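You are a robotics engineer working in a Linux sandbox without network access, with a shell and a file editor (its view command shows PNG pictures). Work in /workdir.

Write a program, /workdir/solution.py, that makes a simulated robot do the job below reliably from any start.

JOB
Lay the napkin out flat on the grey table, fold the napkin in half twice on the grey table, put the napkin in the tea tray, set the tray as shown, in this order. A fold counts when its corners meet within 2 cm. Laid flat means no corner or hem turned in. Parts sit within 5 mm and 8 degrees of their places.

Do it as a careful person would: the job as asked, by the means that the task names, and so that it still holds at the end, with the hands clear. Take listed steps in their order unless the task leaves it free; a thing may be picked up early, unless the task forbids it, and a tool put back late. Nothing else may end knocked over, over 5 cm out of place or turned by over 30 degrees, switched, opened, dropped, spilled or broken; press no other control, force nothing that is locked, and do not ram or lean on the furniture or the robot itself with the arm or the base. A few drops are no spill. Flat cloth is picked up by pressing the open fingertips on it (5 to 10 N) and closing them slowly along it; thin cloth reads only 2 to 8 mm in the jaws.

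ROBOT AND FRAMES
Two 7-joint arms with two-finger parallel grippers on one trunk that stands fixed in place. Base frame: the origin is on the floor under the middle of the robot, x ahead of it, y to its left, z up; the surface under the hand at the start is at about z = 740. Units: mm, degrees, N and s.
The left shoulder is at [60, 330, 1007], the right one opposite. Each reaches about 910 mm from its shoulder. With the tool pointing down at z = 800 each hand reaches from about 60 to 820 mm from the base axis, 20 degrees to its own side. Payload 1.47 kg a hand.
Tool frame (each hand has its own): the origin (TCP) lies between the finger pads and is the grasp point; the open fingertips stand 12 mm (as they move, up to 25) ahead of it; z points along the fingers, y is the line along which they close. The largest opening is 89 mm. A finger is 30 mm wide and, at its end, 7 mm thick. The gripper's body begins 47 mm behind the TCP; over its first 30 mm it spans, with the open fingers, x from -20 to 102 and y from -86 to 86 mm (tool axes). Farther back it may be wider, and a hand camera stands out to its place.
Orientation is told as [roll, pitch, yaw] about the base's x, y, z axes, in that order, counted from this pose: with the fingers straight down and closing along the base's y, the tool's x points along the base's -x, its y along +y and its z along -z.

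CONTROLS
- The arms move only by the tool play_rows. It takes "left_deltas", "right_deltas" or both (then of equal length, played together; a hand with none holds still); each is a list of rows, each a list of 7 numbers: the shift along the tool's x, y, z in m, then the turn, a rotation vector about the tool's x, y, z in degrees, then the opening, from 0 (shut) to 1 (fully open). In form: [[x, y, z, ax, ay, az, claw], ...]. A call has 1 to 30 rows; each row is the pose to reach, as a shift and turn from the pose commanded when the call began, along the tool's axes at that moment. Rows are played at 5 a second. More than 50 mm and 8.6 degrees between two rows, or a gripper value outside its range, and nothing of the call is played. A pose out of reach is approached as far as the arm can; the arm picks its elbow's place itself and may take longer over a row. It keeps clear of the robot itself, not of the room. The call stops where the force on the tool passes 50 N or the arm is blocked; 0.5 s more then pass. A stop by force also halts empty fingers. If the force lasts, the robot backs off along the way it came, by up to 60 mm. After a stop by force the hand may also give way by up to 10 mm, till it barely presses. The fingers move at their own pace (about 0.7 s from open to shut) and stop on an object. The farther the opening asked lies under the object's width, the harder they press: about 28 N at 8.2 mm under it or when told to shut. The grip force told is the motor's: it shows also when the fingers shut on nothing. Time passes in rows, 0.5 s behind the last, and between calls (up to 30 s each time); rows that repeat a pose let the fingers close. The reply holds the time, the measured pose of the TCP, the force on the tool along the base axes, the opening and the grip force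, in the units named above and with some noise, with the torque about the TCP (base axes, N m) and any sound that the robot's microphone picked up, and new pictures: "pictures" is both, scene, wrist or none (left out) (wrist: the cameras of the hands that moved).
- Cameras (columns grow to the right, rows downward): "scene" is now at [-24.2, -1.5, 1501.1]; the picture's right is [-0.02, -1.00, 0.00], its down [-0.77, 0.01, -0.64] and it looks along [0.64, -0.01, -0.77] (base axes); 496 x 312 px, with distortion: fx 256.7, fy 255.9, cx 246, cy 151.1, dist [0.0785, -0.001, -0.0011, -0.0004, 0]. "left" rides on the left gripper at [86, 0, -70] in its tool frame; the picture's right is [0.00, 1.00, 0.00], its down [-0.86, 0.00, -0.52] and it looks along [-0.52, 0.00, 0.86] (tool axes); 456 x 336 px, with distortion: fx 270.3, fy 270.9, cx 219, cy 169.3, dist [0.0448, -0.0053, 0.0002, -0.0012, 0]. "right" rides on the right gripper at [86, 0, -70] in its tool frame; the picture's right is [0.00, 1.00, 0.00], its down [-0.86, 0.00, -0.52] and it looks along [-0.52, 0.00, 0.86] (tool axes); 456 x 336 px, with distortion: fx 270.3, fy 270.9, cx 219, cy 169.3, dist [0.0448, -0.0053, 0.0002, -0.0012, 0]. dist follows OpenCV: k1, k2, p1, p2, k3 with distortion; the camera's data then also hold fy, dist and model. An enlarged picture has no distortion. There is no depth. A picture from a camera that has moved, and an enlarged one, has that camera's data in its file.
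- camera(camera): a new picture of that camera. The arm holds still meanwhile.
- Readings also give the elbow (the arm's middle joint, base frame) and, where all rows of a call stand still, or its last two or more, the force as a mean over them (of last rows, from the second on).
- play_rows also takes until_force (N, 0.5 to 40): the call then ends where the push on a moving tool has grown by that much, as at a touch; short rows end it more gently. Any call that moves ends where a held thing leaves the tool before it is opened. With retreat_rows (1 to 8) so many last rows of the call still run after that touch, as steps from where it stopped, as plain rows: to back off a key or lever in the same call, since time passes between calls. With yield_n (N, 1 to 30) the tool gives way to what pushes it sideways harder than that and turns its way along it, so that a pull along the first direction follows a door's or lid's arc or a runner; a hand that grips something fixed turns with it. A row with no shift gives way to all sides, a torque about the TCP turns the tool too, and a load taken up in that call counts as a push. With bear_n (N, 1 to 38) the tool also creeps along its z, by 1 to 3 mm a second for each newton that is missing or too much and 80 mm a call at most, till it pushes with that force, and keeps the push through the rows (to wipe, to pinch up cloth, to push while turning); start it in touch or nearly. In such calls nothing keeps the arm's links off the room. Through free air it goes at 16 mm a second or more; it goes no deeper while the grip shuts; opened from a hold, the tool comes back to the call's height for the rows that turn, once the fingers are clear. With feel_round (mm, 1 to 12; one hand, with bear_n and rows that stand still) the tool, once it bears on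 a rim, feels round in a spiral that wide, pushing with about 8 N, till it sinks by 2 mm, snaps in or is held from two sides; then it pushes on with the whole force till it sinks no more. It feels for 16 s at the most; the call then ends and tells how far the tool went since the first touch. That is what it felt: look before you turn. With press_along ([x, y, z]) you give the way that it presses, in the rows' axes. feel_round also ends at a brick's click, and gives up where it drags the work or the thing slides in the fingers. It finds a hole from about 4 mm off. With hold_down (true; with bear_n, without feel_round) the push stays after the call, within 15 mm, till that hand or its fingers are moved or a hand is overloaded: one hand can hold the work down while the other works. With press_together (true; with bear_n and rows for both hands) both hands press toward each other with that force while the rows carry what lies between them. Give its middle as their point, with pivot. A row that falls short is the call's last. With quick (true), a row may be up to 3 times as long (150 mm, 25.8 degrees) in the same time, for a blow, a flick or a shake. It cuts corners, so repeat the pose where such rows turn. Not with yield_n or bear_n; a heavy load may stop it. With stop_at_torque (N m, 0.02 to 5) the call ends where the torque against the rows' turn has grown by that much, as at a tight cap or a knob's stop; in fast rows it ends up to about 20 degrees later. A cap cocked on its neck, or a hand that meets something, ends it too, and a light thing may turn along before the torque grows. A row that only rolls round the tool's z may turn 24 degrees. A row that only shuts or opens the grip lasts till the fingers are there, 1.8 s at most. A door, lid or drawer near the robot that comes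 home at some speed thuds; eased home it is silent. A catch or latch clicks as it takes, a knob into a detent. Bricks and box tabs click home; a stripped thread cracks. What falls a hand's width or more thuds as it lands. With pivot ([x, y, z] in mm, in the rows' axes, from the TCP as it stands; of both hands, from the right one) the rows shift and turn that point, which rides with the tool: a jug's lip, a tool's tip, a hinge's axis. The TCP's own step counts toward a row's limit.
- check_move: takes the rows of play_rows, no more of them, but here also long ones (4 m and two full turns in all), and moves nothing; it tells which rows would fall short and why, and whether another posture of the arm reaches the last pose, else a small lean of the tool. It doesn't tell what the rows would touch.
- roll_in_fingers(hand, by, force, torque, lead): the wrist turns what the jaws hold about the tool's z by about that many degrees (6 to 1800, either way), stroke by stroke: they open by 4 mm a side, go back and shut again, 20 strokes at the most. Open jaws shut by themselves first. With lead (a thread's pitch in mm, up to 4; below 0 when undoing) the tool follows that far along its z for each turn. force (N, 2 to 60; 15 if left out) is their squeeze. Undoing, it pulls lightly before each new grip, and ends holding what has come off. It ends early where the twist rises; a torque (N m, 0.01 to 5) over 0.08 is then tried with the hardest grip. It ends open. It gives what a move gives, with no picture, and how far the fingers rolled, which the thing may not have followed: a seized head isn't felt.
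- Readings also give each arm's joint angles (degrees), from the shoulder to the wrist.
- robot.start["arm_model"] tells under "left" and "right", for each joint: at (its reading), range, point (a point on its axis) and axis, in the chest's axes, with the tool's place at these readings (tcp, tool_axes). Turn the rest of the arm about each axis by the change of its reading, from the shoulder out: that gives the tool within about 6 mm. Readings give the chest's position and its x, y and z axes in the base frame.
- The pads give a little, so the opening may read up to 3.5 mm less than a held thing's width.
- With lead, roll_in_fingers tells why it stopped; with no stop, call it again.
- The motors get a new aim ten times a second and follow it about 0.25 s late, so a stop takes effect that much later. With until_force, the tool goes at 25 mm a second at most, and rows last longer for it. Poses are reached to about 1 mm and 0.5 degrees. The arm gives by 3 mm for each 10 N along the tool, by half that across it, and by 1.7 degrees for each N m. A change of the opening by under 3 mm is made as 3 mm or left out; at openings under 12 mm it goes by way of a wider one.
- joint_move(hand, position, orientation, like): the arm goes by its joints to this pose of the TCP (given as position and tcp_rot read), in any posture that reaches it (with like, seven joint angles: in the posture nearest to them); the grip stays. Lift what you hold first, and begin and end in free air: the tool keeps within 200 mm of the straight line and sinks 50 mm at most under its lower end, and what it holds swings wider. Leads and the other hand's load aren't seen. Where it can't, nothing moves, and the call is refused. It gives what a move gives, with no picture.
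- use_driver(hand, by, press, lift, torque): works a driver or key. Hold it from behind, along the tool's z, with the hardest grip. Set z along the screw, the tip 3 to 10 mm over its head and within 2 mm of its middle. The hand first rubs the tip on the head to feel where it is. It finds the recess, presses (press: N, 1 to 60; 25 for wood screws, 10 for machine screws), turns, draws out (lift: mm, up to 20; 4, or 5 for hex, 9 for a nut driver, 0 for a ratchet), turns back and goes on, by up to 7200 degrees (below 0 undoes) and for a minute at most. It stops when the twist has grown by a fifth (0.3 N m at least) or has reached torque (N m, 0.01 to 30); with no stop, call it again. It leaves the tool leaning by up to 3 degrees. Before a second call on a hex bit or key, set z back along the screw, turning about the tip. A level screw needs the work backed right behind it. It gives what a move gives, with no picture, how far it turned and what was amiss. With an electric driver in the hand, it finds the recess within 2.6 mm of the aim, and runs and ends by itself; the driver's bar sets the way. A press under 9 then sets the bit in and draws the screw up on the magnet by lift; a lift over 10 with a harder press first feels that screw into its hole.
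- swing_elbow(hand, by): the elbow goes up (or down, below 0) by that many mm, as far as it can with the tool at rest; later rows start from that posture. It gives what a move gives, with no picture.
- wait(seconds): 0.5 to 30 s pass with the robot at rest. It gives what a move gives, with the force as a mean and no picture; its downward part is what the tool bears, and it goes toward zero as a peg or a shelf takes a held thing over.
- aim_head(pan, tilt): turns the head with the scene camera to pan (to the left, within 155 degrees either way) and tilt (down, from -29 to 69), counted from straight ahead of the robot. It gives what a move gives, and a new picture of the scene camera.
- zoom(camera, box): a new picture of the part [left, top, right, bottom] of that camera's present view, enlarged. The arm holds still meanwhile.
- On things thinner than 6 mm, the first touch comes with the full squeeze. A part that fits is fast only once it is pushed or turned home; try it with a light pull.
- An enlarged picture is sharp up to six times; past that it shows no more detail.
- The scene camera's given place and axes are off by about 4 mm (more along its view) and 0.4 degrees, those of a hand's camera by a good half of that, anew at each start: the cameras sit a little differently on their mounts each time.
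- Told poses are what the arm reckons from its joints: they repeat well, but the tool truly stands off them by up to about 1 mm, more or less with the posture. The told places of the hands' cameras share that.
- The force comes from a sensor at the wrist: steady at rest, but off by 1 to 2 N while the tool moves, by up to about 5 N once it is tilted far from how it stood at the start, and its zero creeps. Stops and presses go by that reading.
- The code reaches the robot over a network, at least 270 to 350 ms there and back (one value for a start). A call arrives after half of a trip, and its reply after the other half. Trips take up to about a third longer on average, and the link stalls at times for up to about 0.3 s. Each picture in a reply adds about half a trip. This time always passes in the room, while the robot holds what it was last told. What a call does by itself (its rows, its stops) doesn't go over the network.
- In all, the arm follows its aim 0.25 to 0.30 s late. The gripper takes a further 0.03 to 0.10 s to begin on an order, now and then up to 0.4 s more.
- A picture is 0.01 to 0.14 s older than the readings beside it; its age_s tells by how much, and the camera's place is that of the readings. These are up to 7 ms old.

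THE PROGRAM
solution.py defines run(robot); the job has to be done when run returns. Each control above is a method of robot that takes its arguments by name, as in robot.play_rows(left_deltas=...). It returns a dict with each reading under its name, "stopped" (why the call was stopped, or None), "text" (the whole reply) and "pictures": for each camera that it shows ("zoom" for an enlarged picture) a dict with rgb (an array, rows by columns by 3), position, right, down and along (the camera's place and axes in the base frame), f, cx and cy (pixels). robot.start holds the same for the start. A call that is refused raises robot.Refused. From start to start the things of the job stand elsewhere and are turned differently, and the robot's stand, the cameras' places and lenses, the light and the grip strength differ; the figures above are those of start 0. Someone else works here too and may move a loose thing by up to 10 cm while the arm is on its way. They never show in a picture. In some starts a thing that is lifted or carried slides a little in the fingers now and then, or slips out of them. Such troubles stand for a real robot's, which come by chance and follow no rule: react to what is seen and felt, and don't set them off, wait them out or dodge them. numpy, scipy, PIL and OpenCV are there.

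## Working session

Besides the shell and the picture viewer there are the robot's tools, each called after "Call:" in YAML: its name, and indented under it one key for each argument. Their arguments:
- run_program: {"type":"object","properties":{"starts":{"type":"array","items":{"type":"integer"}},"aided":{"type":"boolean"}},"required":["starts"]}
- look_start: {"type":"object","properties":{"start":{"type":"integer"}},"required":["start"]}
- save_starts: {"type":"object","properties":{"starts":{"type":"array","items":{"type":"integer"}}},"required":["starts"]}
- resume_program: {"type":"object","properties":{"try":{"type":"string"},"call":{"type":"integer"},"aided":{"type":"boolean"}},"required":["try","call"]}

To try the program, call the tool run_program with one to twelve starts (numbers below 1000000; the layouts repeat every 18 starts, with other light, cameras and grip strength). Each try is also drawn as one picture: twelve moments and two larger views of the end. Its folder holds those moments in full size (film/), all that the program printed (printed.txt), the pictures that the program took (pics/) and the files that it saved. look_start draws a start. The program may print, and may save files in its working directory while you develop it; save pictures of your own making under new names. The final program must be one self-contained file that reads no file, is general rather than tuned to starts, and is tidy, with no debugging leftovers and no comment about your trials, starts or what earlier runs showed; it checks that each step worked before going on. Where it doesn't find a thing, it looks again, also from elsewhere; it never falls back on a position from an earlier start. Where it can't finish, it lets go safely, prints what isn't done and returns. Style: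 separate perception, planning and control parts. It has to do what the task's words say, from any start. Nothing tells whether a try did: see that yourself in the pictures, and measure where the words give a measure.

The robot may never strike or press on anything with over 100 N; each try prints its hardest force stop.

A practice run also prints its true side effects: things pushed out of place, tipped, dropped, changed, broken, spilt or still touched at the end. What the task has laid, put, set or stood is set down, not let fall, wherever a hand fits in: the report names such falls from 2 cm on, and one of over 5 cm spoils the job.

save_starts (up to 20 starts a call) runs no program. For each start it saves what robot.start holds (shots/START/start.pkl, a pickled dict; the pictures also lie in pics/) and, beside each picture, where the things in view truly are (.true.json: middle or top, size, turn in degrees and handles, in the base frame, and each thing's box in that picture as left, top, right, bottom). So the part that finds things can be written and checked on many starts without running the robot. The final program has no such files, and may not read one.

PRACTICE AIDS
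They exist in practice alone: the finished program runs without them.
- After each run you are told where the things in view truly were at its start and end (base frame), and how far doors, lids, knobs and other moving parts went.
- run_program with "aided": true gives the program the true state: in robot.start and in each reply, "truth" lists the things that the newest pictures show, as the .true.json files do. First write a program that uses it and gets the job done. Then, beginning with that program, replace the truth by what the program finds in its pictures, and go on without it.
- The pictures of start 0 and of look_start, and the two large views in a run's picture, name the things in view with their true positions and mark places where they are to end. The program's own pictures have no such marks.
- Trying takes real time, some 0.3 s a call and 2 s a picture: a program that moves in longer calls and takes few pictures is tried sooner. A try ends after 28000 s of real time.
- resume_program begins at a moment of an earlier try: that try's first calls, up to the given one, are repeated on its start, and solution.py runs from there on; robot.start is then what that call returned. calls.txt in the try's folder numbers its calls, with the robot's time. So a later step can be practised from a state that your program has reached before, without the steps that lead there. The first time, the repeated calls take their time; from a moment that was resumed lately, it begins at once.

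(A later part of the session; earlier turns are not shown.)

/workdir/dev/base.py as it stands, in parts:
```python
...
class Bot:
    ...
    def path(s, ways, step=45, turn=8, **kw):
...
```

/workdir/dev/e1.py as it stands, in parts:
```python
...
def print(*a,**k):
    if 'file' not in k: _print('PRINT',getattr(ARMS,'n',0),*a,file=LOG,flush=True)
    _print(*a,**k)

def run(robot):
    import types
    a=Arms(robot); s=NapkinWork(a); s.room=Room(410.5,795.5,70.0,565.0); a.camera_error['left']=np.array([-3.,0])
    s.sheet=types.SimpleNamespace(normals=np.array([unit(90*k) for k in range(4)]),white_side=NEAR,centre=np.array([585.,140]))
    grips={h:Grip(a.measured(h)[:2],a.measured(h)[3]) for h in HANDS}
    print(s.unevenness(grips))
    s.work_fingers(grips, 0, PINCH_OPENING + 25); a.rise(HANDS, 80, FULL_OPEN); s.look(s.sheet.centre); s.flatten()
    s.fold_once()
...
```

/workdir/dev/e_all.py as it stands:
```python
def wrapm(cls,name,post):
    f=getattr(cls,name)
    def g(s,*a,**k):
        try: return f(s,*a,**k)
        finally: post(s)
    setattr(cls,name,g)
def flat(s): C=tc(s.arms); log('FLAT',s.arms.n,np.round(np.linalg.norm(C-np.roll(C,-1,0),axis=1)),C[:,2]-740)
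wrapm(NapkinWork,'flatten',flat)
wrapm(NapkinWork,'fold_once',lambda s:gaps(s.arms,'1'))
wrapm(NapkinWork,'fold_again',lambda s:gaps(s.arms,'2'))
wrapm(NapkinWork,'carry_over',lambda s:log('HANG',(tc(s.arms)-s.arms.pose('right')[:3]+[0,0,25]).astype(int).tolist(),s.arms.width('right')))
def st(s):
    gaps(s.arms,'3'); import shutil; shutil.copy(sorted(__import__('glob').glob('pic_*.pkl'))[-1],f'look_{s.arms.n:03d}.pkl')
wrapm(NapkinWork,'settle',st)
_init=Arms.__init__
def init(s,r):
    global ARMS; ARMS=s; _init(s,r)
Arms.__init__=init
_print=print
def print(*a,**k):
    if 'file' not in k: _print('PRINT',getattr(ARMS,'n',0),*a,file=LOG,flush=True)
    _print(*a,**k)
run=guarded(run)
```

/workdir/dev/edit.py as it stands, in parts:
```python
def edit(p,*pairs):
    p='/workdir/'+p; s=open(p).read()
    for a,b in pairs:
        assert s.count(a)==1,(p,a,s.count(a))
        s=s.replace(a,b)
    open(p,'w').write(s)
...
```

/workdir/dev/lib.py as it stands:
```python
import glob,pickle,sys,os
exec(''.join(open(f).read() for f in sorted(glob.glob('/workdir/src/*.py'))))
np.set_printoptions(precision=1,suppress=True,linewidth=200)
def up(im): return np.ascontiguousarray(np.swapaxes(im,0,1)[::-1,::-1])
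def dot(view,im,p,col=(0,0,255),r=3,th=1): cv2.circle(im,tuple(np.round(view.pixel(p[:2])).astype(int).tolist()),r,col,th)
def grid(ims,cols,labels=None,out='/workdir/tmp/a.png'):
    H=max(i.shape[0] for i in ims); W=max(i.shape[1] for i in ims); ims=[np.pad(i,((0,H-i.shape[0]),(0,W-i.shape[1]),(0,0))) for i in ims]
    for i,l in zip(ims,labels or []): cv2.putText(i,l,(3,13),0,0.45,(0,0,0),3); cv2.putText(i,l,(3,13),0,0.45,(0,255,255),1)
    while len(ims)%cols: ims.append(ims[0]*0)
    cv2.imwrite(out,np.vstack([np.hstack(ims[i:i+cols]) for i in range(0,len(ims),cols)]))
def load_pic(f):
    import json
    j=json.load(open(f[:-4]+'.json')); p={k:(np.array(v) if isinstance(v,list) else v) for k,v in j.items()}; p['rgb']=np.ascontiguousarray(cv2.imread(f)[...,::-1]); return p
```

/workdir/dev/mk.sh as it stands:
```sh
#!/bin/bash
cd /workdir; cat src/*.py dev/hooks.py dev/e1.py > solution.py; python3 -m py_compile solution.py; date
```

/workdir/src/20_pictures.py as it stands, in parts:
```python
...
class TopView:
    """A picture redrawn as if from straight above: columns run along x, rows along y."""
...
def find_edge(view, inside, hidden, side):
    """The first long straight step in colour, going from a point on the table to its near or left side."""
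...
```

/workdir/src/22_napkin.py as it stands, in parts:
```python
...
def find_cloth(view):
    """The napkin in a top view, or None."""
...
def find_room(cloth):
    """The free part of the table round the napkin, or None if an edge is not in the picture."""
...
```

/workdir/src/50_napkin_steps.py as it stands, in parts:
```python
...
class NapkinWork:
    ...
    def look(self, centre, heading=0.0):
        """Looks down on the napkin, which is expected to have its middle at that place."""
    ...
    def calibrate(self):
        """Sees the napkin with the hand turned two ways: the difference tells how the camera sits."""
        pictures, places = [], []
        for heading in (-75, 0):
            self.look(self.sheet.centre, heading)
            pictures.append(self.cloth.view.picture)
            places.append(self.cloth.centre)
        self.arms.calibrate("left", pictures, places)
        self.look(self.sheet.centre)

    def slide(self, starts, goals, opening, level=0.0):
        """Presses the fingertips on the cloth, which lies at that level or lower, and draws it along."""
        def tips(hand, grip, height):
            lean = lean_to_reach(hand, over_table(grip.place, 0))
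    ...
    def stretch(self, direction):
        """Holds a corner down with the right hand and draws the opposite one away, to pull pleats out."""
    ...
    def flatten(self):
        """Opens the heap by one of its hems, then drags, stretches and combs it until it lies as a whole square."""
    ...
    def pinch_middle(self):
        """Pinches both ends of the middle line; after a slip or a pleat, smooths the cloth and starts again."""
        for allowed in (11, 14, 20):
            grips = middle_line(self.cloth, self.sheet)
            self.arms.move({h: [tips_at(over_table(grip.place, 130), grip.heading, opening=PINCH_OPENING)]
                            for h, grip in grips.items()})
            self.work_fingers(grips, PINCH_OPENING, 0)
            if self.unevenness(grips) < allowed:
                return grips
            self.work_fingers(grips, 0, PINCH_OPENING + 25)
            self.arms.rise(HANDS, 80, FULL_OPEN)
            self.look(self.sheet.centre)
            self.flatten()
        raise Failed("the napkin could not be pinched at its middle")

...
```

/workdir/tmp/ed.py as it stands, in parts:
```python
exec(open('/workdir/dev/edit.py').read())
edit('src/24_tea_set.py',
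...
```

View /workdir/tmp/a.png

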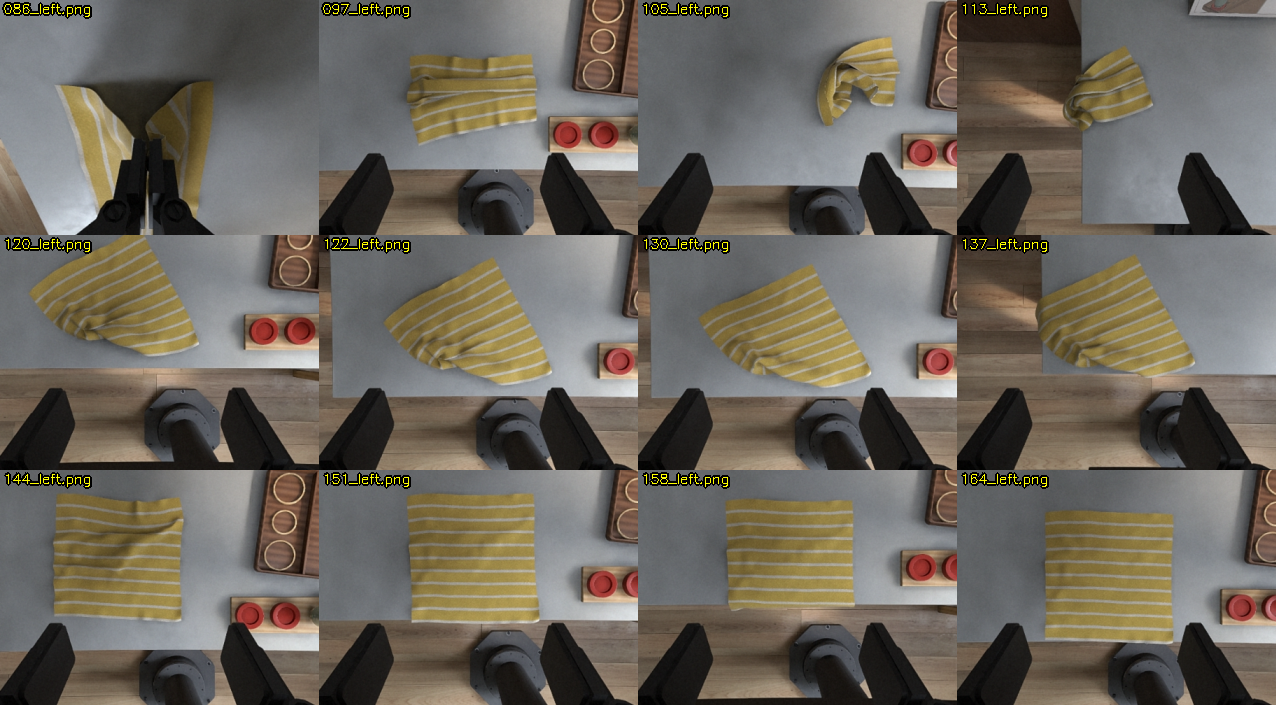

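```bash
cd /workdir; sed -i 's/s.look(s.sheet.centre); s.flatten()/s.look(s.sheet.centre); s.stretch(-135); s.stretch(-45); s.flatten()/' dev/e1.py; bash dev/mk.sh
```

```text
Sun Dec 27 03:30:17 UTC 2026
```

Call:
resume_program:
  try: "078_start355"
  call: 62
  aided: true

```text
start 355: the program ran to its end; ended at 309 s after 70 calls; force stops 0; side effects: none; picture: runs/088_start355/film.png
truly, at the start (base frame, mm): napkin middle [653.0, 408.0, 758.0], its own corners [[547.0, 418.0, 741.0], [652.0, 494.0, 745.0], [792.0, 414.0, 741.0], [610.0, 330.0, 741.0]], 35% lying open; grey table top [750.0, -35.0, 740.0], turned 90.0 degrees; tea tray top [678.0, -306.0, 745.0], turned -97.0 degrees; tea tray middle [684.0, -256.0, 749.0], turned -97.0 degrees; red saucer middle [492.0, -70.0, 756.0], turned -90.0 degrees; green tea beaker middle [492.0, -218.0, 774.0], turned -90.0 degrees; red saucer middle [492.0, -146.0, 756.0], turned -90.0 degrees; green tea beaker middle [499.0, -433.0, 765.0], turned -7.0 degrees; copper tea caddy middle [501.0, -327.0, 779.0], turned 18.0 degrees; cup board middle [492.0, -210.0, 744.0], turned -90.0 degrees
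truly, at the end (base frame, mm): napkin middle [532.0, 215.0, 741.0], its own corners [[463.0, 364.0, 742.0], [466.0, 362.0, 741.0], [464.0, 65.0, 741.0], [465.0, 68.0, 742.0]], 51% lying open; grey table top [750.0, -35.0, 740.0], turned 90.0 degrees; tea tray top [678.0, -306.0, 745.0], turned -97.0 degrees; tea tray middle [684.0, -256.0, 749.0], turned -97.0 degrees; red saucer middle [492.0, -70.0, 756.0], turned -90.0 degrees; green tea beaker middle [492.0, -218.0, 774.0], turned -90.0 degrees; red saucer middle [492.0, -146.0, 756.0], turned -90.0 degrees; green tea beaker middle [499.0, -433.0, 765.0], turned -7.0 degrees; copper tea caddy middle [501.0, -327.0, 779.0], turned 18.0 degrees; cup board middle [492.0, -210.0, 744.0], turned -90.0 degrees
27.0
```

```bash
cd /workdir; d=$(ls -d runs/*_start355 | tail -1); grep -E "^ASYM|^GAPS|^FLAT|Error|Failed" $d/log.txt | cut -c1-120; python3 - <<E
exec(open('/workdir/dev/lib.py').read())
fs=sorted(glob.glob('$d/pics/*_left.png'))[1:9]
grid([cv2.resize(cv2.imread(f),None,fx=0.6,fy=0.6,interpolation=cv2.INTER_AREA) for f in fs],4,[os.path.basename(f) for f in fs])
E
```

```text
ASYM 3 true [-34.  -7.] seen [-27, -10] w 1.9 1.9
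FLAT 56 [294. 296. 293. 293.] [1. 1. 1. 1.]
ASYM 63 true [-5. -9.] seen [5, -10] w 1.9 1.9
GAPS1 [3.7 3.3] [[-3, 2, 1], [1, 3, 1]]
```

View /workdir/tmp/a.png

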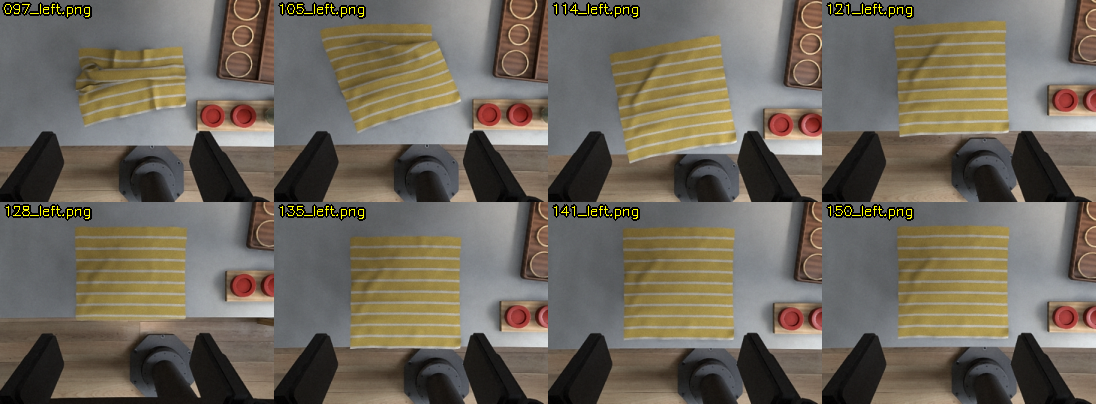

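```bash
cd /workdir; python3 - <<'E'
exec(open('dev/edit.py').read())
edit('src/50_napkin_steps.py',('''            self.look(self.sheet.centre)
            self.flatten()
''','''            self.look(self.sheet.centre)
            for direction in (-135, -45):
                self.stretch(direction)
            self.flatten()
'''),('for allowed in (11, 14, 20):','for allowed in (17, 20, 26):'))
E
cp dev/e_all.py dev/e1.py; bash dev/mk.sh
```

```text
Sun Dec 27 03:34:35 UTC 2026
```

Call:
run_program:
  starts: [351,361,362,363,364,365,366,367,368,370,371,373]
  aided: true

```text
start 351: the program ran to its end; ended at 551 s after 254 calls; force stops 0; side effects: none; picture: runs/089_start351/film.png
truly, at the start (base frame, mm): napkin middle [492.0, 276.0, 756.0], its own corners [[419.0, 277.0, 741.0], [499.0, 358.0, 748.0], [640.0, 265.0, 741.0], [499.0, 182.0, 743.0]], 33% lying open; grey table top [600.0, -185.0, 740.0], turned 90.0 degrees; tea tray top [535.0, -421.0, 745.0], turned -93.0 degrees; tea tray middle [538.0, -371.0, 749.0], turned -93.0 degrees; red saucer middle [341.0, -187.0, 756.0], turned -21.0 degrees; green tea beaker middle [342.0, -368.0, 774.0], turned -90.0 degrees; red saucer middle [342.0, -296.0, 756.0], turned -90.0 degrees; green tea beaker middle [342.0, -436.0, 774.0], turned -90.0 degrees; copper tea caddy middle [391.0, -586.0, 770.0], turned 116.0 degrees; cup board middle [342.0, -360.0, 744.0], turned -90.0 degrees
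truly, at the end (base frame, mm): napkin middle [526.0, -408.0, 747.0], its own corners [[591.0, -484.0, 747.0], [588.0, -478.0, 746.0], [596.0, -481.0, 747.0], [587.0, -484.0, 748.0]], 27% lying open; grey table top [600.0, -185.0, 740.0], turned 90.0 degrees; tea tray top [535.0, -421.0, 745.0], turned -93.0 degrees; tea tray middle [537.0, -371.0, 749.0], turned -93.0 degrees; red saucer middle [468.0, -259.0, 752.0], turned -112.0 degrees; green tea beaker middle [614.0, -266.0, 779.0], turned 164.0 degrees; red saucer middle [615.0, -266.0, 752.0], turned 11.0 degrees; green tea beaker middle [468.0, -258.0, 779.0], turned -63.0 degrees; copper tea caddy middle [542.0, -263.0, 775.0], turned 150.0 degrees; cup board middle [343.0, -360.0, 744.0], turned -90.0 degrees
Trying again: what was held has slipped out.
Done: the napkin lies folded in the tray, and the tray is set.

start 361: the program ran to its end; ended at 598 s after 263 calls; force stops 0; side effects: none; picture: runs/089_start361/film.png
truly, at the start (base frame, mm): napkin middle [562.0, 254.0, 758.0], its own corners [[488.0, 256.0, 741.0], [553.0, 337.0, 747.0], [694.0, 296.0, 741.0], [535.0, 155.0, 741.0]], 33% lying open; grey table top [700.0, -185.0, 740.0], turned 90.0 degrees; tea tray top [642.0, -423.0, 745.0], turned -92.0 degrees; tea tray middle [644.0, -373.0, 749.0], turned -92.0 degrees; red saucer middle [444.0, -207.0, 756.0], turned -89.0 degrees; green tea beaker middle [446.0, -354.0, 774.0], turned -89.0 degrees; red saucer middle [445.0, -282.0, 756.0], turned -89.0 degrees; green tea beaker middle [447.0, -422.0, 774.0], turned -89.0 degrees; copper tea caddy middle [456.0, -545.0, 774.0], turned 178.0 degrees; cup board middle [446.0, -346.0, 744.0], turned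 -89.0 degrees
truly, at the end (base frame, mm): napkin middle [645.0, -413.0, 747.0], its own corners [[713.0, -488.0, 746.0], [715.0, -479.0, 746.0], [712.0, -483.0, 748.0], [712.0, -490.0, 746.0]], 26% lying open; grey table top [700.0, -185.0, 740.0], turned 90.0 degrees; tea tray top [642.0, -423.0, 745.0], turned -92.0 degrees; tea tray middle [644.0, -373.0, 749.0], turned -92.0 degrees; red saucer middle [576.0, -263.0, 752.0], turned -179.0 degrees; green tea beaker middle [722.0, -268.0, 779.0], turned -28.0 degrees; red saucer middle [721.0, -269.0, 752.0], turned -177.0 degrees; green tea beaker middle [576.0, -264.0, 779.0], turned -68.0 degrees; copper tea caddy middle [648.0, -266.0, 775.0], turned -112.0 degrees; cup board middle [446.0, -346.0, 744.0], turned -89.0 degrees
Done: the napkin lies folded in the tray, and the tray is set.

start 362: the program ran to its end; ended at 566 s after 257 calls; force stops 0; side effects: none; picture: runs/089_start362/film.png
truly, at the start (base frame, mm): napkin middle [491.0, 306.0, 759.0], its own corners [[437.0, 329.0, 741.0], [508.0, 400.0, 746.0], [609.0, 294.0, 745.0], [447.0, 232.0, 743.0]], 34% lying open; grey table top [650.0, -185.0, 740.0], turned 90.0 degrees; tea tray top [599.0, -429.0, 745.0], turned -93.0 degrees; tea tray middle [602.0, -379.0, 749.0], turned -93.0 degrees; red saucer middle [407.0, -182.0, 755.0], turned -28.0 degrees; green tea beaker middle [392.0, -368.0, 774.0], turned -90.0 degrees; red saucer middle [392.0, -296.0, 756.0], turned -90.0 degrees; green tea beaker middle [401.0, -592.0, 765.0], turned -126.0 degrees; copper tea caddy middle [392.0, -504.0, 779.0], turned -90.0 degrees; cup board middle [392.0, -360.0, 744.0], turned -90.0 degrees
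truly, at the end (base frame, mm): napkin middle [600.0, -416.0, 747.0], its own corners [[666.0, -492.0, 749.0], [663.0, -489.0, 746.0], [670.0, -486.0, 751.0], [666.0, -492.0, 751.0]], 27% lying open; grey table top [650.0, -185.0, 740.0], turned 90.0 degrees; tea tray top [599.0, -429.0, 745.0], turned -93.0 degrees; tea tray middle [602.0, -379.0, 749.0], turned -93.0 degrees; red saucer middle [681.0, -276.0, 752.0], turned -103.0 degrees; green tea beaker middle [681.0, -274.0, 779.0], turned -76.0 degrees; red saucer middle [535.0, -266.0, 752.0], turned -174.0 degrees; green tea beaker middle [535.0, -265.0, 779.0], turned -92.0 degrees; copper tea caddy middle [606.0, -271.0, 775.0], turned -66.0 degrees; cup board middle [389.0, -360.0, 744.0], turned -89.0 degrees
Done: the napkin lies folded in the tray, and the tray is set.

start 363: the program ran to its end; ended at 651 s after 287 calls; force stops 0; side effects: none; picture: runs/089_start363/film.png
truly, at the start (base frame, mm): napkin middle [423.0, 373.0, 759.0], its own corners [[384.0, 388.0, 741.0], [456.0, 447.0, 746.0], [547.0, 358.0, 755.0], [359.0, 281.0, 741.0]], 33% lying open; grey table top [600.0, -85.0, 740.0], turned 90.0 degrees; tea tray top [528.0, -315.0, 745.0], turned -90.0 degrees; tea tray middle [528.0, -265.0, 749.0], turned -90.0 degrees; red saucer middle [530.0, -32.0, 747.0], turned -64.0 degrees; green tea beaker middle [342.0, -268.0, 774.0], turned -90.0 degrees; red saucer middle [342.0, -196.0, 756.0], turned -90.0 degrees; green tea beaker middle [360.0, -370.0, 774.0], turned 72.0 degrees; copper tea caddy middle [386.0, -475.0, 770.0], turned 126.0 degrees; cup board middle [342.0, -260.0, 744.0], turned -90.0 degrees
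truly, at the end (base frame, mm): napkin middle [519.0, -301.0, 747.0], its own corners [[590.0, -373.0, 747.0], [588.0, -366.0, 746.0], [594.0, -366.0, 747.0], [592.0, -370.0, 747.0]], 27% lying open; grey table top [600.0, -85.0, 740.0], turned 90.0 degrees; tea tray top [528.0, -315.0, 745.0], turned -90.0 degrees; tea tray middle [528.0, -265.0, 749.0], turned -90.0 degrees; red saucer middle [601.0, -158.0, 752.0], turned -98.0 degrees; green tea beaker middle [600.0, -158.0, 779.0], turned -72.0 degrees; red saucer middle [454.0, -157.0, 752.0], turned -173.0 degrees; green tea beaker middle [452.0, -158.0, 779.0], turned 90.0 degrees; copper tea caddy middle [529.0, -158.0, 775.0], turned 150.0 degrees; cup board middle [341.0, -260.0, 744.0], turned -90.0 degrees
Trying again: the saucer is not in the fingers.
Done: the napkin lies folded in the tray, and the tray is set.

start 364: the program ran to its end; ended at 614 s after 269 calls; force stops 0; side effects: none; picture: runs/089_start364/film.png
truly, at the start (base frame, mm): napkin middle [588.0, 355.0, 759.0], its own corners [[508.0, 356.0, 741.0], [582.0, 435.0, 751.0], [721.0, 398.0, 741.0], [540.0, 274.0, 742.0]], 32% lying open; grey table top [700.0, -85.0, 740.0], turned 90.0 degrees; tea tray top [625.0, -358.0, 745.0], turned -88.0 degrees; tea tray middle [624.0, -308.0, 749.0], turned -88.0 degrees; red saucer middle [458.0, -86.0, 756.0], turned -73.0 degrees; green tea beaker middle [442.0, -268.0, 774.0], turned -90.0 degrees; red saucer middle [442.0, -196.0, 756.0], turned -90.0 degrees; green tea beaker middle [442.0, -336.0, 774.0], turned -90.0 degrees; copper tea caddy middle [442.0, -404.0, 779.0], turned -90.0 degrees; cup board middle [442.0, -260.0, 744.0], turned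 -90.0 degrees
truly, at the end (base frame, mm): napkin middle [619.0, -345.0, 747.0], its own corners [[690.0, -415.0, 746.0], [691.0, -408.0, 746.0], [691.0, -412.0, 748.0], [692.0, -417.0, 747.0]], 28% lying open; grey table top [700.0, -85.0, 740.0], turned 90.0 degrees; tea tray top [625.0, -358.0, 745.0], turned -88.0 degrees; tea tray middle [624.0, -308.0, 749.0], turned -88.0 degrees; red saucer middle [546.0, -203.0, 752.0], turned -133.0 degrees; green tea beaker middle [694.0, -198.0, 779.0], turned -156.0 degrees; red saucer middle [693.0, -198.0, 752.0], turned -177.0 degrees; green tea beaker middle [545.0, -203.0, 779.0], turned -25.0 degrees; copper tea caddy middle [621.0, -201.0, 775.0], turned -76.0 degrees; cup board middle [439.0, -260.0, 744.0], turned -89.0 degrees
Done: the napkin lies folded in the tray, and the tray is set.

start 365: the program ran to its end; ended at 511 s after 237 calls; force stops 0; side effects: none; picture: runs/089_start365/film.png
truly, at the start (base frame, mm): napkin middle [630.0, 164.0, 759.0], its own corners [[588.0, 214.0, 750.0], [688.0, 228.0, 746.0], [744.0, 111.0, 741.0], [573.0, 102.0, 743.0]], 33% lying open; grey table top [750.0, -235.0, 740.0], turned 90.0 degrees; tea tray top [684.0, -475.0, 745.0], turned -91.0 degrees; tea tray middle [685.0, -425.0, 749.0], turned -91.0 degrees; red saucer middle [502.0, -143.0, 747.0], turned -31.0 degrees; green tea beaker middle [492.0, -418.0, 774.0], turned -90.0 degrees; red saucer middle [492.0, -346.0, 756.0], turned -90.0 degrees; green tea beaker middle [503.0, -503.0, 774.0], turned -147.0 degrees; copper tea caddy middle [510.0, -636.0, 770.0], turned 136.0 degrees; cup board middle [492.0, -410.0, 744.0], turned -90.0 degrees
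truly, at the end (base frame, mm): napkin middle [682.0, -464.0, 747.0], its own corners [[754.0, -534.0, 748.0], [753.0, -525.0, 746.0], [758.0, -528.0, 749.0], [753.0, -533.0, 749.0]], 26% lying open; grey table top [750.0, -235.0, 740.0], turned 90.0 degrees; tea tray top [684.0, -475.0, 745.0], turned -91.0 degrees; tea tray middle [685.0, -425.0, 749.0], turned -91.0 degrees; red saucer middle [613.0, -315.0, 752.0], turned -55.0 degrees; green tea beaker middle [761.0, -316.0, 779.0], turned -51.0 degrees; red saucer middle [761.0, -317.0, 752.0], turned 0.0 degrees; green tea beaker middle [615.0, -314.0, 779.0], turned -129.0 degrees; copper tea caddy middle [687.0, -316.0, 775.0], turned 169.0 degrees; cup board middle [495.0, -410.0, 744.0], turned -91.0 degrees
Done: the napkin lies folded in the tray, and the tray is set.

start 366: the program ran to its end; ended at 294 s after 128 calls; force stops 2, the hardest at 66 N; side effects: none; picture: runs/089_start366/film.png
truly, at the start (base frame, mm): napkin middle [536.0, 261.0, 757.0], its own corners [[479.0, 323.0, 750.0], [558.0, 343.0, 752.0], [664.0, 244.0, 741.0], [463.0, 182.0, 741.0]], 34% lying open; grey table top [650.0, -185.0, 740.0], turned 90.0 degrees; tea tray top [582.0, -462.0, 745.0], turned -85.0 degrees; tea tray middle [578.0, -412.0, 749.0], turned -85.0 degrees; red saucer middle [392.0, -220.0, 756.0], turned -90.0 degrees; green tea beaker middle [392.0, -368.0, 774.0], turned -90.0 degrees; red saucer middle [392.0, -296.0, 756.0], turned -90.0 degrees; green tea beaker middle [392.0, -436.0, 774.0], turned -90.0 degrees; copper tea caddy middle [395.0, -589.0, 770.0], turned 39.0 degrees; cup board middle [392.0, -360.0, 744.0], turned -90.0 degrees; tea tray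 leaflet middle [826.0, -101.0, 873.0], turned -92.0 degrees
truly, at the end (base frame, mm): napkin middle [403.0, 294.0, 740.0], its own corners [[325.0, 436.0, 734.0], [328.0, 434.0, 726.0], [342.0, 145.0, 741.0], [342.0, 140.0, 742.0]], 50% lying open; grey table top [650.0, -185.0, 740.0], turned 90.0 degrees; tea tray top [582.0, -462.0, 745.0], turned -85.0 degrees; tea tray middle [578.0, -412.0, 749.0], turned -85.0 degrees; red saucer middle [392.0, -220.0, 756.0], turned -90.0 degrees; green tea beaker middle [392.0, -368.0, 774.0], turned -90.0 degrees; red saucer middle [392.0, -296.0, 756.0], turned -90.0 degrees; green tea beaker middle [392.0, -436.0, 774.0], turned -90.0 degrees; copper tea caddy middle [395.0, -589.0, 770.0], turned 39.0 degrees; cup board middle [392.0, -360.0, 744.0], turned -90.0 degrees
Not done: the napkin is not folded and stowed, and the tray is not set, because a move was stopped: stopped in row 2 (left hand): the force on the tool passed its limit at 65 N (the readings are from after the stop); the commanded pose is now the measured one.

start 367: the program ran to its end; ended at 906 s after 408 calls; force stops 0; side effects: none; picture: runs/089_start367/film.png
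truly, at the start (base frame, mm): napkin middle [511.0, 256.0, 761.0], its own corners [[458.0, 283.0, 741.0], [547.0, 336.0, 746.0], [605.0, 231.0, 767.0], [463.0, 174.0, 742.0]], 33% lying open; grey table top [650.0, -235.0, 740.0], turned 90.0 degrees; tea tray top [607.0, -469.0, 745.0], turned -90.0 degrees; tea tray middle [607.0, -419.0, 749.0], turned -90.0 degrees; red saucer middle [392.0, -270.0, 756.0], turned -90.0 degrees; green tea beaker middle [415.0, -419.0, 774.0], turned -20.0 degrees; red saucer middle [392.0, -346.0, 756.0], turned -90.0 degrees; green tea beaker middle [417.0, -639.0, 765.0], turned -41.0 degrees; copper tea caddy middle [469.0, -495.0, 771.0], turned 71.0 degrees; cup board middle [392.0, -410.0, 744.0], turned -90.0 degrees
truly, at the end (base frame, mm): napkin middle [609.0, -456.0, 747.0], its own corners [[680.0, -527.0, 746.0], [681.0, -519.0, 746.0], [684.0, -519.0, 748.0], [680.0, -528.0, 747.0]], 27% lying open; grey table top [650.0, -235.0, 740.0], turned 90.0 degrees; tea tray top [607.0, -469.0, 745.0], turned -90.0 degrees; tea tray middle [607.0, -419.0, 749.0], turned -90.0 degrees; red saucer middle [535.0, -312.0, 752.0], turned 180.0 degrees; green tea beaker middle [682.0, -314.0, 779.0], turned -64.0 degrees; red saucer middle [681.0, -313.0, 752.0], turned -44.0 degrees; green tea beaker middle [535.0, -314.0, 779.0], turned -1.0 degrees; copper tea caddy middle [608.0, -312.0, 775.0], turned 45.0 degrees; cup board middle [392.0, -410.0, 744.0], turned -90.0 degrees
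Trying again: what was held has slipped out.
Trying again: what was held has slipped out.
Trying again: the beaker is not in the fingers.
Done: the napkin lies folded in the tray, and the tray is set.

start 368: the program ran to its end; ended at 629 s after 276 calls; force stops 0; side effects: none; picture: runs/089_start368/film.png
truly, at the start (base frame, mm): napkin middle [606.0, 389.0, 758.0], its own corners [[557.0, 414.0, 741.0], [623.0, 482.0, 755.0], [736.0, 383.0, 741.0], [553.0, 331.0, 741.0]], 33% lying open; grey table top [800.0, -85.0, 740.0], turned 90.0 degrees; tea tray top [740.0, -330.0, 745.0], turned -95.0 degrees; tea tray middle [744.0, -280.0, 749.0], turned -95.0 degrees; red saucer middle [606.0, -27.0, 747.0], turned 66.0 degrees; green tea beaker middle [542.0, -281.0, 774.0], turned -89.0 degrees; red saucer middle [542.0, -209.0, 756.0], turned -89.0 degrees; green tea beaker middle [543.0, -349.0, 774.0], turned -89.0 degrees; copper tea caddy middle [557.0, -503.0, 762.0], turned -177.0 degrees; cup board middle [542.0, -273.0, 744.0], turned -89.0 degrees
truly, at the end (base frame, mm): napkin middle [744.0, -318.0, 747.0], its own corners [[819.0, -385.0, 746.0], [819.0, -379.0, 746.0], [819.0, -379.0, 753.0], [817.0, -384.0, 747.0]], 26% lying open; grey table top [800.0, -85.0, 740.0], turned 90.0 degrees; tea tray top [740.0, -330.0, 745.0], turned -95.0 degrees; tea tray middle [744.0, -280.0, 749.0], turned -95.0 degrees; red saucer middle [825.0, -179.0, 752.0], turned 37.0 degrees; green tea beaker middle [826.0, -178.0, 779.0], turned -159.0 degrees; red saucer middle [681.0, -168.0, 752.0], turned -177.0 degrees; green tea beaker middle [680.0, -167.0, 779.0], turned -92.0 degrees; copper tea caddy middle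 [754.0, -174.0, 775.0], turned -140.0 degrees; cup board middle [542.0, -273.0, 744.0], turned -89.0 degrees
truly, parts that move: green mailer left front ear turns from 90 (shut) to 0 (open) degrees: -0 at the start, -0 to -0 on the way, -0 at the end
Trying again: the saucer is not in the fingers.
Done: the napkin lies folded in the tray, and the tray is set.

start 370: the program ran to its end; ended at 618 s after 286 calls; force stops 0; side effects: none; picture: runs/089_start370/film.png
truly, at the start (base frame, mm): napkin middle [531.0, 195.0, 758.0], its own corners [[509.0, 224.0, 741.0], [587.0, 261.0, 759.0], [638.0, 106.0, 741.0], [457.0, 156.0, 742.0]], 34% lying open; grey table top [650.0, -235.0, 740.0], turned 90.0 degrees; tea tray top [604.0, -490.0, 745.0], turned -90.0 degrees; tea tray middle [605.0, -440.0, 749.0], turned -90.0 degrees; red saucer middle [407.0, -214.0, 752.0], turned 100.0 degrees; green tea beaker middle [392.0, -418.0, 774.0], turned -90.0 degrees; red saucer middle [392.0, -346.0, 756.0], turned -90.0 degrees; green tea beaker middle [415.0, -486.0, 774.0], turned -94.0 degrees; copper tea caddy middle [430.0, -632.0, 770.0], turned -152.0 degrees; cup board middle [392.0, -410.0, 744.0], turned -90.0 degrees; tea tray leaflet middle [849.0, -95.0, 873.0], turned -90.0 degrees
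truly, at the end (base frame, mm): napkin middle [590.0, -477.0, 747.0], its own corners [[659.0, -550.0, 747.0], [658.0, -547.0, 746.0], [661.0, -544.0, 756.0], [658.0, -548.0, 756.0]], 25% lying open; grey table top [650.0, -235.0, 740.0], turned 90.0 degrees; tea tray top [604.0, -490.0, 745.0], turned -90.0 degrees; tea tray middle [604.0, -440.0, 749.0], turned -90.0 degrees; red saucer middle [531.0, -332.0, 752.0], turned 25.0 degrees; green tea beaker middle [676.0, -334.0, 779.0], turned -31.0 degrees; red saucer middle [677.0, -332.0, 752.0], turned -9.0 degrees; green tea beaker middle [530.0, -333.0, 779.0], turned -68.0 degrees; copper tea caddy middle [605.0, -332.0, 775.0], turned -113.0 degrees; cup board middle [389.0, -410.0, 744.0], turned -89.0 degrees
Trying again: the beaker is not in the fingers.
Done: the napkin lies folded in the tray, and the tray is set.

start 371: the program ran to its end; ended at 765 s after 333 calls; force stops 0; side effects: none; picture: runs/089_start371/film.png
truly, at the start (base frame, mm): napkin middle [587.0, 320.0, 757.0], its own corners [[526.0, 352.0, 740.0], [611.0, 405.0, 748.0], [722.0, 299.0, 741.0], [541.0, 239.0, 743.0]], 35% lying open; grey table top [700.0, -135.0, 740.0], turned 90.0 degrees; tea tray top [645.0, -408.0, 745.0], turned -95.0 degrees; tea tray middle [649.0, -358.0, 749.0], turned -95.0 degrees; red saucer middle [524.0, -80.0, 747.0], turned 177.0 degrees; green tea beaker middle [442.0, -318.0, 774.0], turned -90.0 degrees; red saucer middle [442.0, -246.0, 756.0], turned -90.0 degrees; green tea beaker middle [442.0, -386.0, 774.0], turned -90.0 degrees; copper tea caddy middle [442.0, -454.0, 779.0], turned -90.0 degrees; cup board middle [442.0, -310.0, 744.0], turned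 -90.0 degrees
truly, at the end (base frame, mm): napkin middle [641.0, -398.0, 747.0], its own corners [[705.0, -475.0, 749.0], [703.0, -472.0, 746.0], [709.0, -470.0, 750.0], [704.0, -475.0, 750.0]], 27% lying open; grey table top [700.0, -135.0, 740.0], turned 90.0 degrees; tea tray top [645.0, -408.0, 745.0], turned -95.0 degrees; tea tray middle [649.0, -358.0, 749.0], turned -95.0 degrees; red saucer middle [730.0, -257.0, 752.0], turned 143.0 degrees; green tea beaker middle [729.0, -256.0, 779.0], turned -37.0 degrees; red saucer middle [584.0, -244.0, 752.0], turned -177.0 degrees; green tea beaker middle [584.0, -244.0, 779.0], turned -37.0 degrees; copper tea caddy middle [658.0, -251.0, 775.0], turned -77.0 degrees; cup board middle [442.0, -310.0, 744.0], turned -90.0 degrees
Done: the napkin lies folded in the tray, and the tray is set.

start 373: the program ran to its end; ended at 560 s after 252 calls; force stops 0; side effects: none; picture: runs/089_start373/film.png
truly, at the start (base frame, mm): napkin middle [653.0, 408.0, 758.0], its own corners [[547.0, 418.0, 741.0], [652.0, 494.0, 745.0], [792.0, 414.0, 741.0], [610.0, 330.0, 741.0]], 35% lying open; grey table top [750.0, -35.0, 740.0], turned 90.0 degrees; tea tray top [678.0, -306.0, 745.0], turned -97.0 degrees; tea tray middle [684.0, -256.0, 749.0], turned -97.0 degrees; red saucer middle [492.0, -70.0, 756.0], turned -90.0 degrees; green tea beaker middle [492.0, -218.0, 774.0], turned -90.0 degrees; red saucer middle [492.0, -146.0, 756.0], turned -90.0 degrees; green tea beaker middle [499.0, -433.0, 765.0], turned -7.0 degrees; copper tea caddy middle [501.0, -327.0, 779.0], turned 18.0 degrees; cup board middle [492.0, -210.0, 744.0], turned -90.0 degrees
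truly, at the end (base frame, mm): napkin middle [680.0, -294.0, 747.0], its own corners [[741.0, -372.0, 747.0], [741.0, -367.0, 746.0], [749.0, -366.0, 751.0], [741.0, -373.0, 753.0]], 27% lying open; grey table top [750.0, -35.0, 740.0], turned 90.0 degrees; tea tray top [678.0, -306.0, 745.0], turned -97.0 degrees; tea tray middle [684.0, -256.0, 749.0], turned -97.0 degrees; red saucer middle [625.0, -139.0, 752.0], turned 172.0 degrees; green tea beaker middle [768.0, -156.0, 779.0], turned -120.0 degrees; green tea beaker middle [625.0, -138.0, 779.0], turned 19.0 degrees; copper tea caddy middle [698.0, -148.0, 775.0], turned 11.0 degrees; cup board middle [490.0, -210.0, 744.0], turned -90.0 degrees
truly, parts that move: green mailer left front ear turns from 90 (shut) to 0 (open) degrees: -0 at the start, -0 to -0 on the way, -0 at the end; green mailer front wall turns from 90 (shut) to 0 (open) degrees: -0 at the start, -0 to -0 on the way, -0 at the end
Done: the napkin lies folded in the tray, and the tray is set.
```

```bash
cd /workdir; for d in runs/089_start*; do echo -n "$(basename $d|cut -c10-) "; grep -hE "^ASYM|GAPS[12]" $d/log.txt | cut -c1-70 | sed 's/ w .*//' | tr '\n' ' ' | cut -c1-250; echo; done; tail -32 runs/089_start366/log.txt | cut -c1-210; tail -22 runs/089_start366/calls.txt | tr '\n' '|'
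```

```text
351 ASYM 72 true [-9. -5.] seen [-5, -8] GAPS1 [5.9 4.6] [[-1, 5, 3], [2, 4, 1]] GAPS2 7.1 [[1, -3, 2], [3, 2, 4], [0, 0, 0], [1, 4, 1]] 

361 ASYM 84 true [-6. -5.] seen [-3, -6] GAPS1 [6.3 9.5] [[-2, -6, 0], [1, -5, 8]] GAPS2 7.3 [[0, -3, 2], [1, -6, 4], [0, 0, 0], [-1, -6, 0]] 

362 ASYM 81 true [-15.  -4.] seen [-10, -4] GAPS1 [8.6 5.1] [[-3, -4, 7], [1, -5, 0]] GAPS2 9.1 [[1, -6, 1], [3, -7, 5], [0, 0, 0], [1, -6, 0]] 

363 ASYM 102 true [-2. -9.] seen [-6, -13] GAPS1 [8.3 5. ] [[-2, -1, 8], [0, 0, 5]] GAPS2 6.2 [[1, -6, 1], [2, -3, 3], [0, 0, 0], [-1, -1, 2]] 

364 ASYM 101 true [ -3. -10.] seen [-1, -8] GAPS1 [3.2 5.4] [[-1, -3, 0], [0, -5, 2]] GAPS2 6.2 [[1, -3, 2], [1, -3, 4], [0, 0, 0], [-1, -6, 1]] 

365 ASYM 69 true [-16.  -6.] seen [-14, -8] GAPS1 [14.5  3.3] [[3, 2, 14], [-1, 3, 1]] GAPS2 9.3 [[0, 0, 0], [-1, 6, 7], [-1, 3, 0], [-2, 5, 0]] 

366 ASYM 104 true [-2. -7.] seen [-3, -14] GAPS1 [10.5  5.1] [[-1, -3, 10], [0, -5, 1]] GAPS2 [9.4 5.2] [[-2, -2, 9], [-1, -5, 1]] 

367 ASYM 75 true [-5.  2.] seen [-3, 2] GAPS1 [7.  7.1] [[-3, -6, 2], [1, -7, 0]] GAPS2 11.6 [[0, 0, 0], [2, -2, 3], [0, 9, 0], [1, -1, 0]] 

368 ASYM 84 true [-7. -6.] seen [-7, -7] GAPS1 [4.4 9.9] [[-1, -3, 3], [4, -1, 9]] GAPS2 11.4 [[-2, -6, 8], [-1, -7, 9], [0, 0, 0], [1, -5, 6]] 

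370 ASYM 89 true [-6. -7.] seen [-1, -14] GAPS1 [7.8 2.8] [[0, -5, 6], [2, -2, 0]] GAPS2 14.2 [[1, -10, 4], [1, -11, 9], [0, 0, 0], [0, -3, 1]] 

371 ASYM 103 true [-13. -13.] seen [-14, -17] ASYM 159 true [-7. -4.] seen [-11, -10] GAPS1 [6.3 2.2] [[0, 2, 6], [-1, 2, 0]] GAPS2 4.6 [[0, -2, 1], [2, 0, 4], [0, 0, 0], [0, 1, 0]] 

373 ASYM 84 true [-7.  1.] seen [1, -1] GAPS1 [5.5 3.6] [[-2, -5, 1], [2, -3, 0]] GAPS2 8.7 [[4, -1, 4], [6, -2, 6], [0, 0, 0], [1, -3, 0]] 

sheet [421.3  77.7] [245.3 273.9] 3.7 16.3 5.2 False 2
look n 52 t 105.2 [[316, 207, 10], [604, 228, 2], [608, -63, 1], [318, -79, 1]] 0.95 750.0 w 88.8 86.7
sheet [463.   71.9] [293.5 279.2] 2.2 8.0 2.5 True 2
look n 58 t 116.3 [[347, 213, 10], [634, 221, 2], [626, -70, 1], [336, -74, 1]] 0.97 750.0 w 88.8 86.7
sheet [487.2  71.1] [292.9 278.6] -0.4 8.7 2.9 True 2
look n 64 t 135.2 [[347, 213, 10], [634, 221, 2], [626, -70, 1], [336, -74, 1]] 0.97 750.0 w 88.8 88.8
sheet [487.7  71.1] [293.  279.4] -0.5 8.5 3.0 True 2
look n 70 t 149.4 [[348, 412, 10], [637, 424, 0], [633, 134, 1], [346, 123, 1]] 0.97 750.0 w 88.8 88.8
sheet [492.7 274.4] [282.5 290.5] 0.6 13.1 4.1 False 2
look n 76 t 162.1 [[346, 428, -40], [632, 426, -55], [632, 179, 1], [344, 168, 1]] 0.83 746.0 w 88.8 88.8
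sheet [490.9 294.9] [284. 241.] 0.1 8.9 3.5 True 2
look n 84 t 178.6 [[344, 244, 8], [632, 247, 1], [629, -44, 1], [337, -49, 1]] 0.99 748.0 w 88.8 88.8
sheet [486.5  96.6] [286.9 292. ] 0.0 5.8 3.6 True 2
look n 91 t 201.1 [[343, 244, 8], [632, 247, 1], [629, -44, 1], [337, -49, 1]] 0.99 748.0 w 88.8 88.8
sheet [486.5  96. ] [286. 292.] 0.0 5.0 3.5 True 2
FLAT 91 [289. 291. 292. 293.] [8. 1. 1. 1.]
look n 93 t 205.5 [[343, 244, 8], [632, 247, 1], [629, -44, 1], [337, -49, 1]] 0.99 748.0 w 88.8 88.8
sheet [483.3  94.7] [286. 292.] 0.0 5.4 4.2 True 2
look n 95 t 209.8 [[343, 244, 8], [632, 247, 1], [629, -44, 1], [337, -49, 1]] 0.99 748.0 w 88.8 88.8
sheet [486.3  96.3] [285.9 292.6] 0.1 5.5 4.5 True 2
look n 97 t 211.6 [[343, 244, 8], [632, 247, 1], [629, -44, 1], [337, -49, 1]] 0.99 748.0 w 88.8 88.8
sheet [483.5  97.3] [286. 292.] 0.0 5.7 3.5 True 2
ASYM 104 true [-2. -7.] seen [-3, -14] w 2.4 1.9
look n 111 t 255.7 [[369, 218, 11], [370, 221, 1], [366, -73, 1], [366, -78, 2]] 0.51 753.0 w 88.3 88.8
sheet [437.4  70. ] [144.9 294.8] -0.3 11.2 8.8 True 2
GAPS1 [10.5  5.1] [[-1, -3, 10], [0, -5, 1]]
look n 117 t 272.1 [[340, 429, 7], [342, 431, -2], [342, 137, 1], [341, 132, 2]] 0.51 754.0 w 88.8 88.8
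sheet [412.2 279.9] [144.8 295.3] 0.3 9.2 7.7 True 2
STOPPED 121 stopped in row 4 (left hand): the force on the tool passed its limit at 66 N (the readings are from after the stop); the commanded pose is now the measured one
GAPS2 [9.4 5.2] [[-2, -2, 9], [-1, -5, 1]]
STOPPED 125 stopped in row 2 (left hand): the force on the tool passed its limit at 65 N (the readings are from after the stop); the commanded pose is now the measured one
PRINT 125 Not done: the napkin is not folded and stowed, and the tray is not set, because a move was stopped: stopped in row 2 (left hand): the force on the tool passed its limit at 65 N (the readings are from 
107 249.1 s play_rows|108 252.3 s play_rows|109 254.2 s joint_move|110 255.7 s play_rows|111 256.0 s camera|112 260.6 s play_rows|113 264.9 s play_rows|114 266.9 s play_rows|115 269.4 s joint_move|116 272.1 s play_rows|117 272.5 s camera|118 276.6 s joint_move|119 278.1 s play_rows|120 280.5 s play_rows|121 282.2 s play_rows|122 284.9 s play_rows|123 286.3 s joint_move|124 287.8 s play_rows|125 289.0 s play_rows|126 291.7 s joint_move|127 293.2 s play_rows|128 294.3 s joint_move|
```

View /workdir/runs/089_start366/film.png

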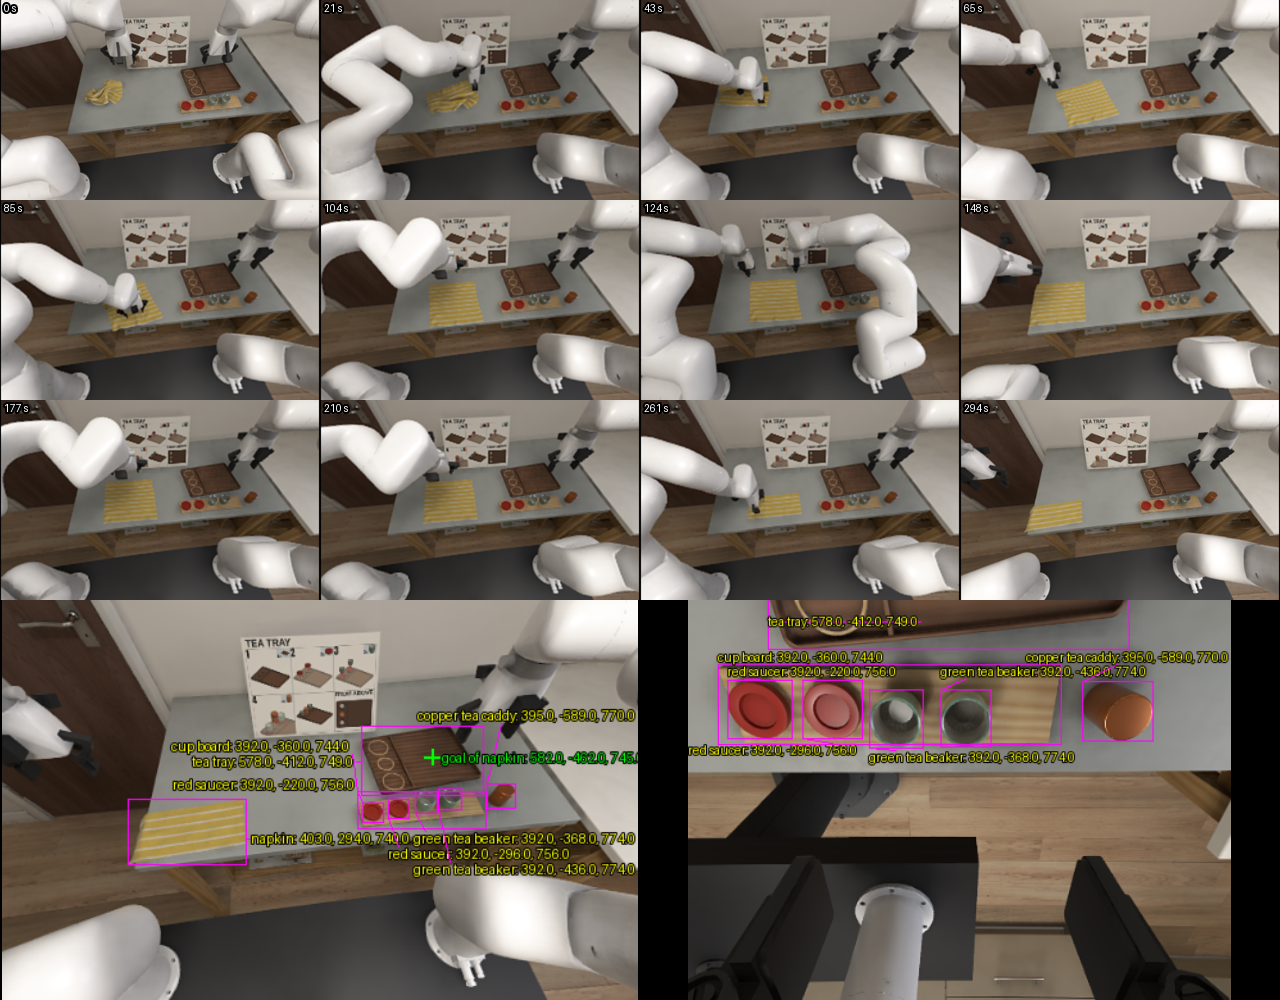

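```bash
cd /workdir; python3 - <<'E'
exec(open('/workdir/dev/lib.py').read())
d='runs/089_start366'; ims=[];labs=[]
for f in sorted(glob.glob(d+'/pic_*.pkl')):
    o=pickle.load(open(f,'rb')); p=o['pic']; n=f[-7:-4]
    if p['position'][2]<1100: continue
    c=find_cloth(TopView(p,p['position'],420,fingers=True)); e=find_edge(c.view,c.centre,c.mask,'left')
    print(n,p['position'],e and (round(e(420),1),round(e.slope,3)), find_room(c) if int(n)<6 else '')
    if n in('003','111','117'): 
        v=TopView(p,[440,400],150,0.7); im=v.rgb[...,::-1].copy()
        for x in range(300,590,20): dot(v,im,np.array([x,415]),(255,0,0),1); e and dot(v,im,np.array([x,e(x)]),(0,0,255),1)
        ims.append(up(im)); labs.append(n)
grid(ims,3,labs)
E
```

```text
003 [ 468.7  279.1 1259.6] (np.float64(408.4), np.float64(0.001)) Room(near=np.float64(313.25463675827217), far=np.float64(698.2546367582722), right=-77.0, left=np.float64(408.44166568001197))
005 [ 496.5  230.3 1179.6] (np.float64(407.8), np.float64(0.005)) Room(near=np.float64(312.96061344936027), far=np.float64(697.9606134493603), right=-77.0, left=np.float64(407.773962344576))
011 [ 415.5   16.  1179.3] None 
017 [ 548.2  246.5 1179.8] (np.float64(408.6), np.float64(0.004)) 
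023 [ 420.6   54.2 1179.9] None 
030 [ 422.7   72.4 1178.7] (np.float64(124.6), np.float64(-0.018)) 
036 [ 385.4   59.7 1179.1] None 
038 [ 397.3   95.4 1180. ] (np.float64(406.0), np.float64(0.001)) 
044 [ 350.9   70.  1180. ] (np.float64(405.9), np.float64(0.001)) 
046 [ 369.5   75.7 1180. ] (np.float64(406.1), np.float64(0.001)) 
052 [ 436.5   66.8 1179.3] (np.float64(69.2), np.float64(-0.013)) 
058 [ 435.8   69.3 1179.9] (np.float64(405.5), np.float64(0.0)) 
064 [ 431.3   70.9 1178.7] (np.float64(67.5), np.float64(-0.03)) 
070 [ 436.6  279.3 1180.5] None 
076 [ 435.9  318.4 1179. ] None 
082 [ 434.7   67.9 1179.7] (np.float64(405.4), np.float64(0.002)) 
084 [ 433.    95.7 1180. ] (np.float64(93.2), np.float64(0.034)) 
091 [ 430.5   95.  1181.5] (np.float64(94.1), np.float64(0.04)) 
093 [ 471.3  148.7 1179.8] (np.float64(94.5), np.float64(0.025)) 
095 [ 427.3   94.6 1180. ] (np.float64(406.2), np.float64(0.001)) 
097 [ 428.5   97.3 1180.1] (np.float64(94.5), np.float64(0.034)) 
111 [ 395.    71.7 1179.4] (np.float64(406.2), np.float64(0.001)) 
117 [ 353.3  283.4 1180.3] (np.float64(410.6), np.float64(0.001)) 
```

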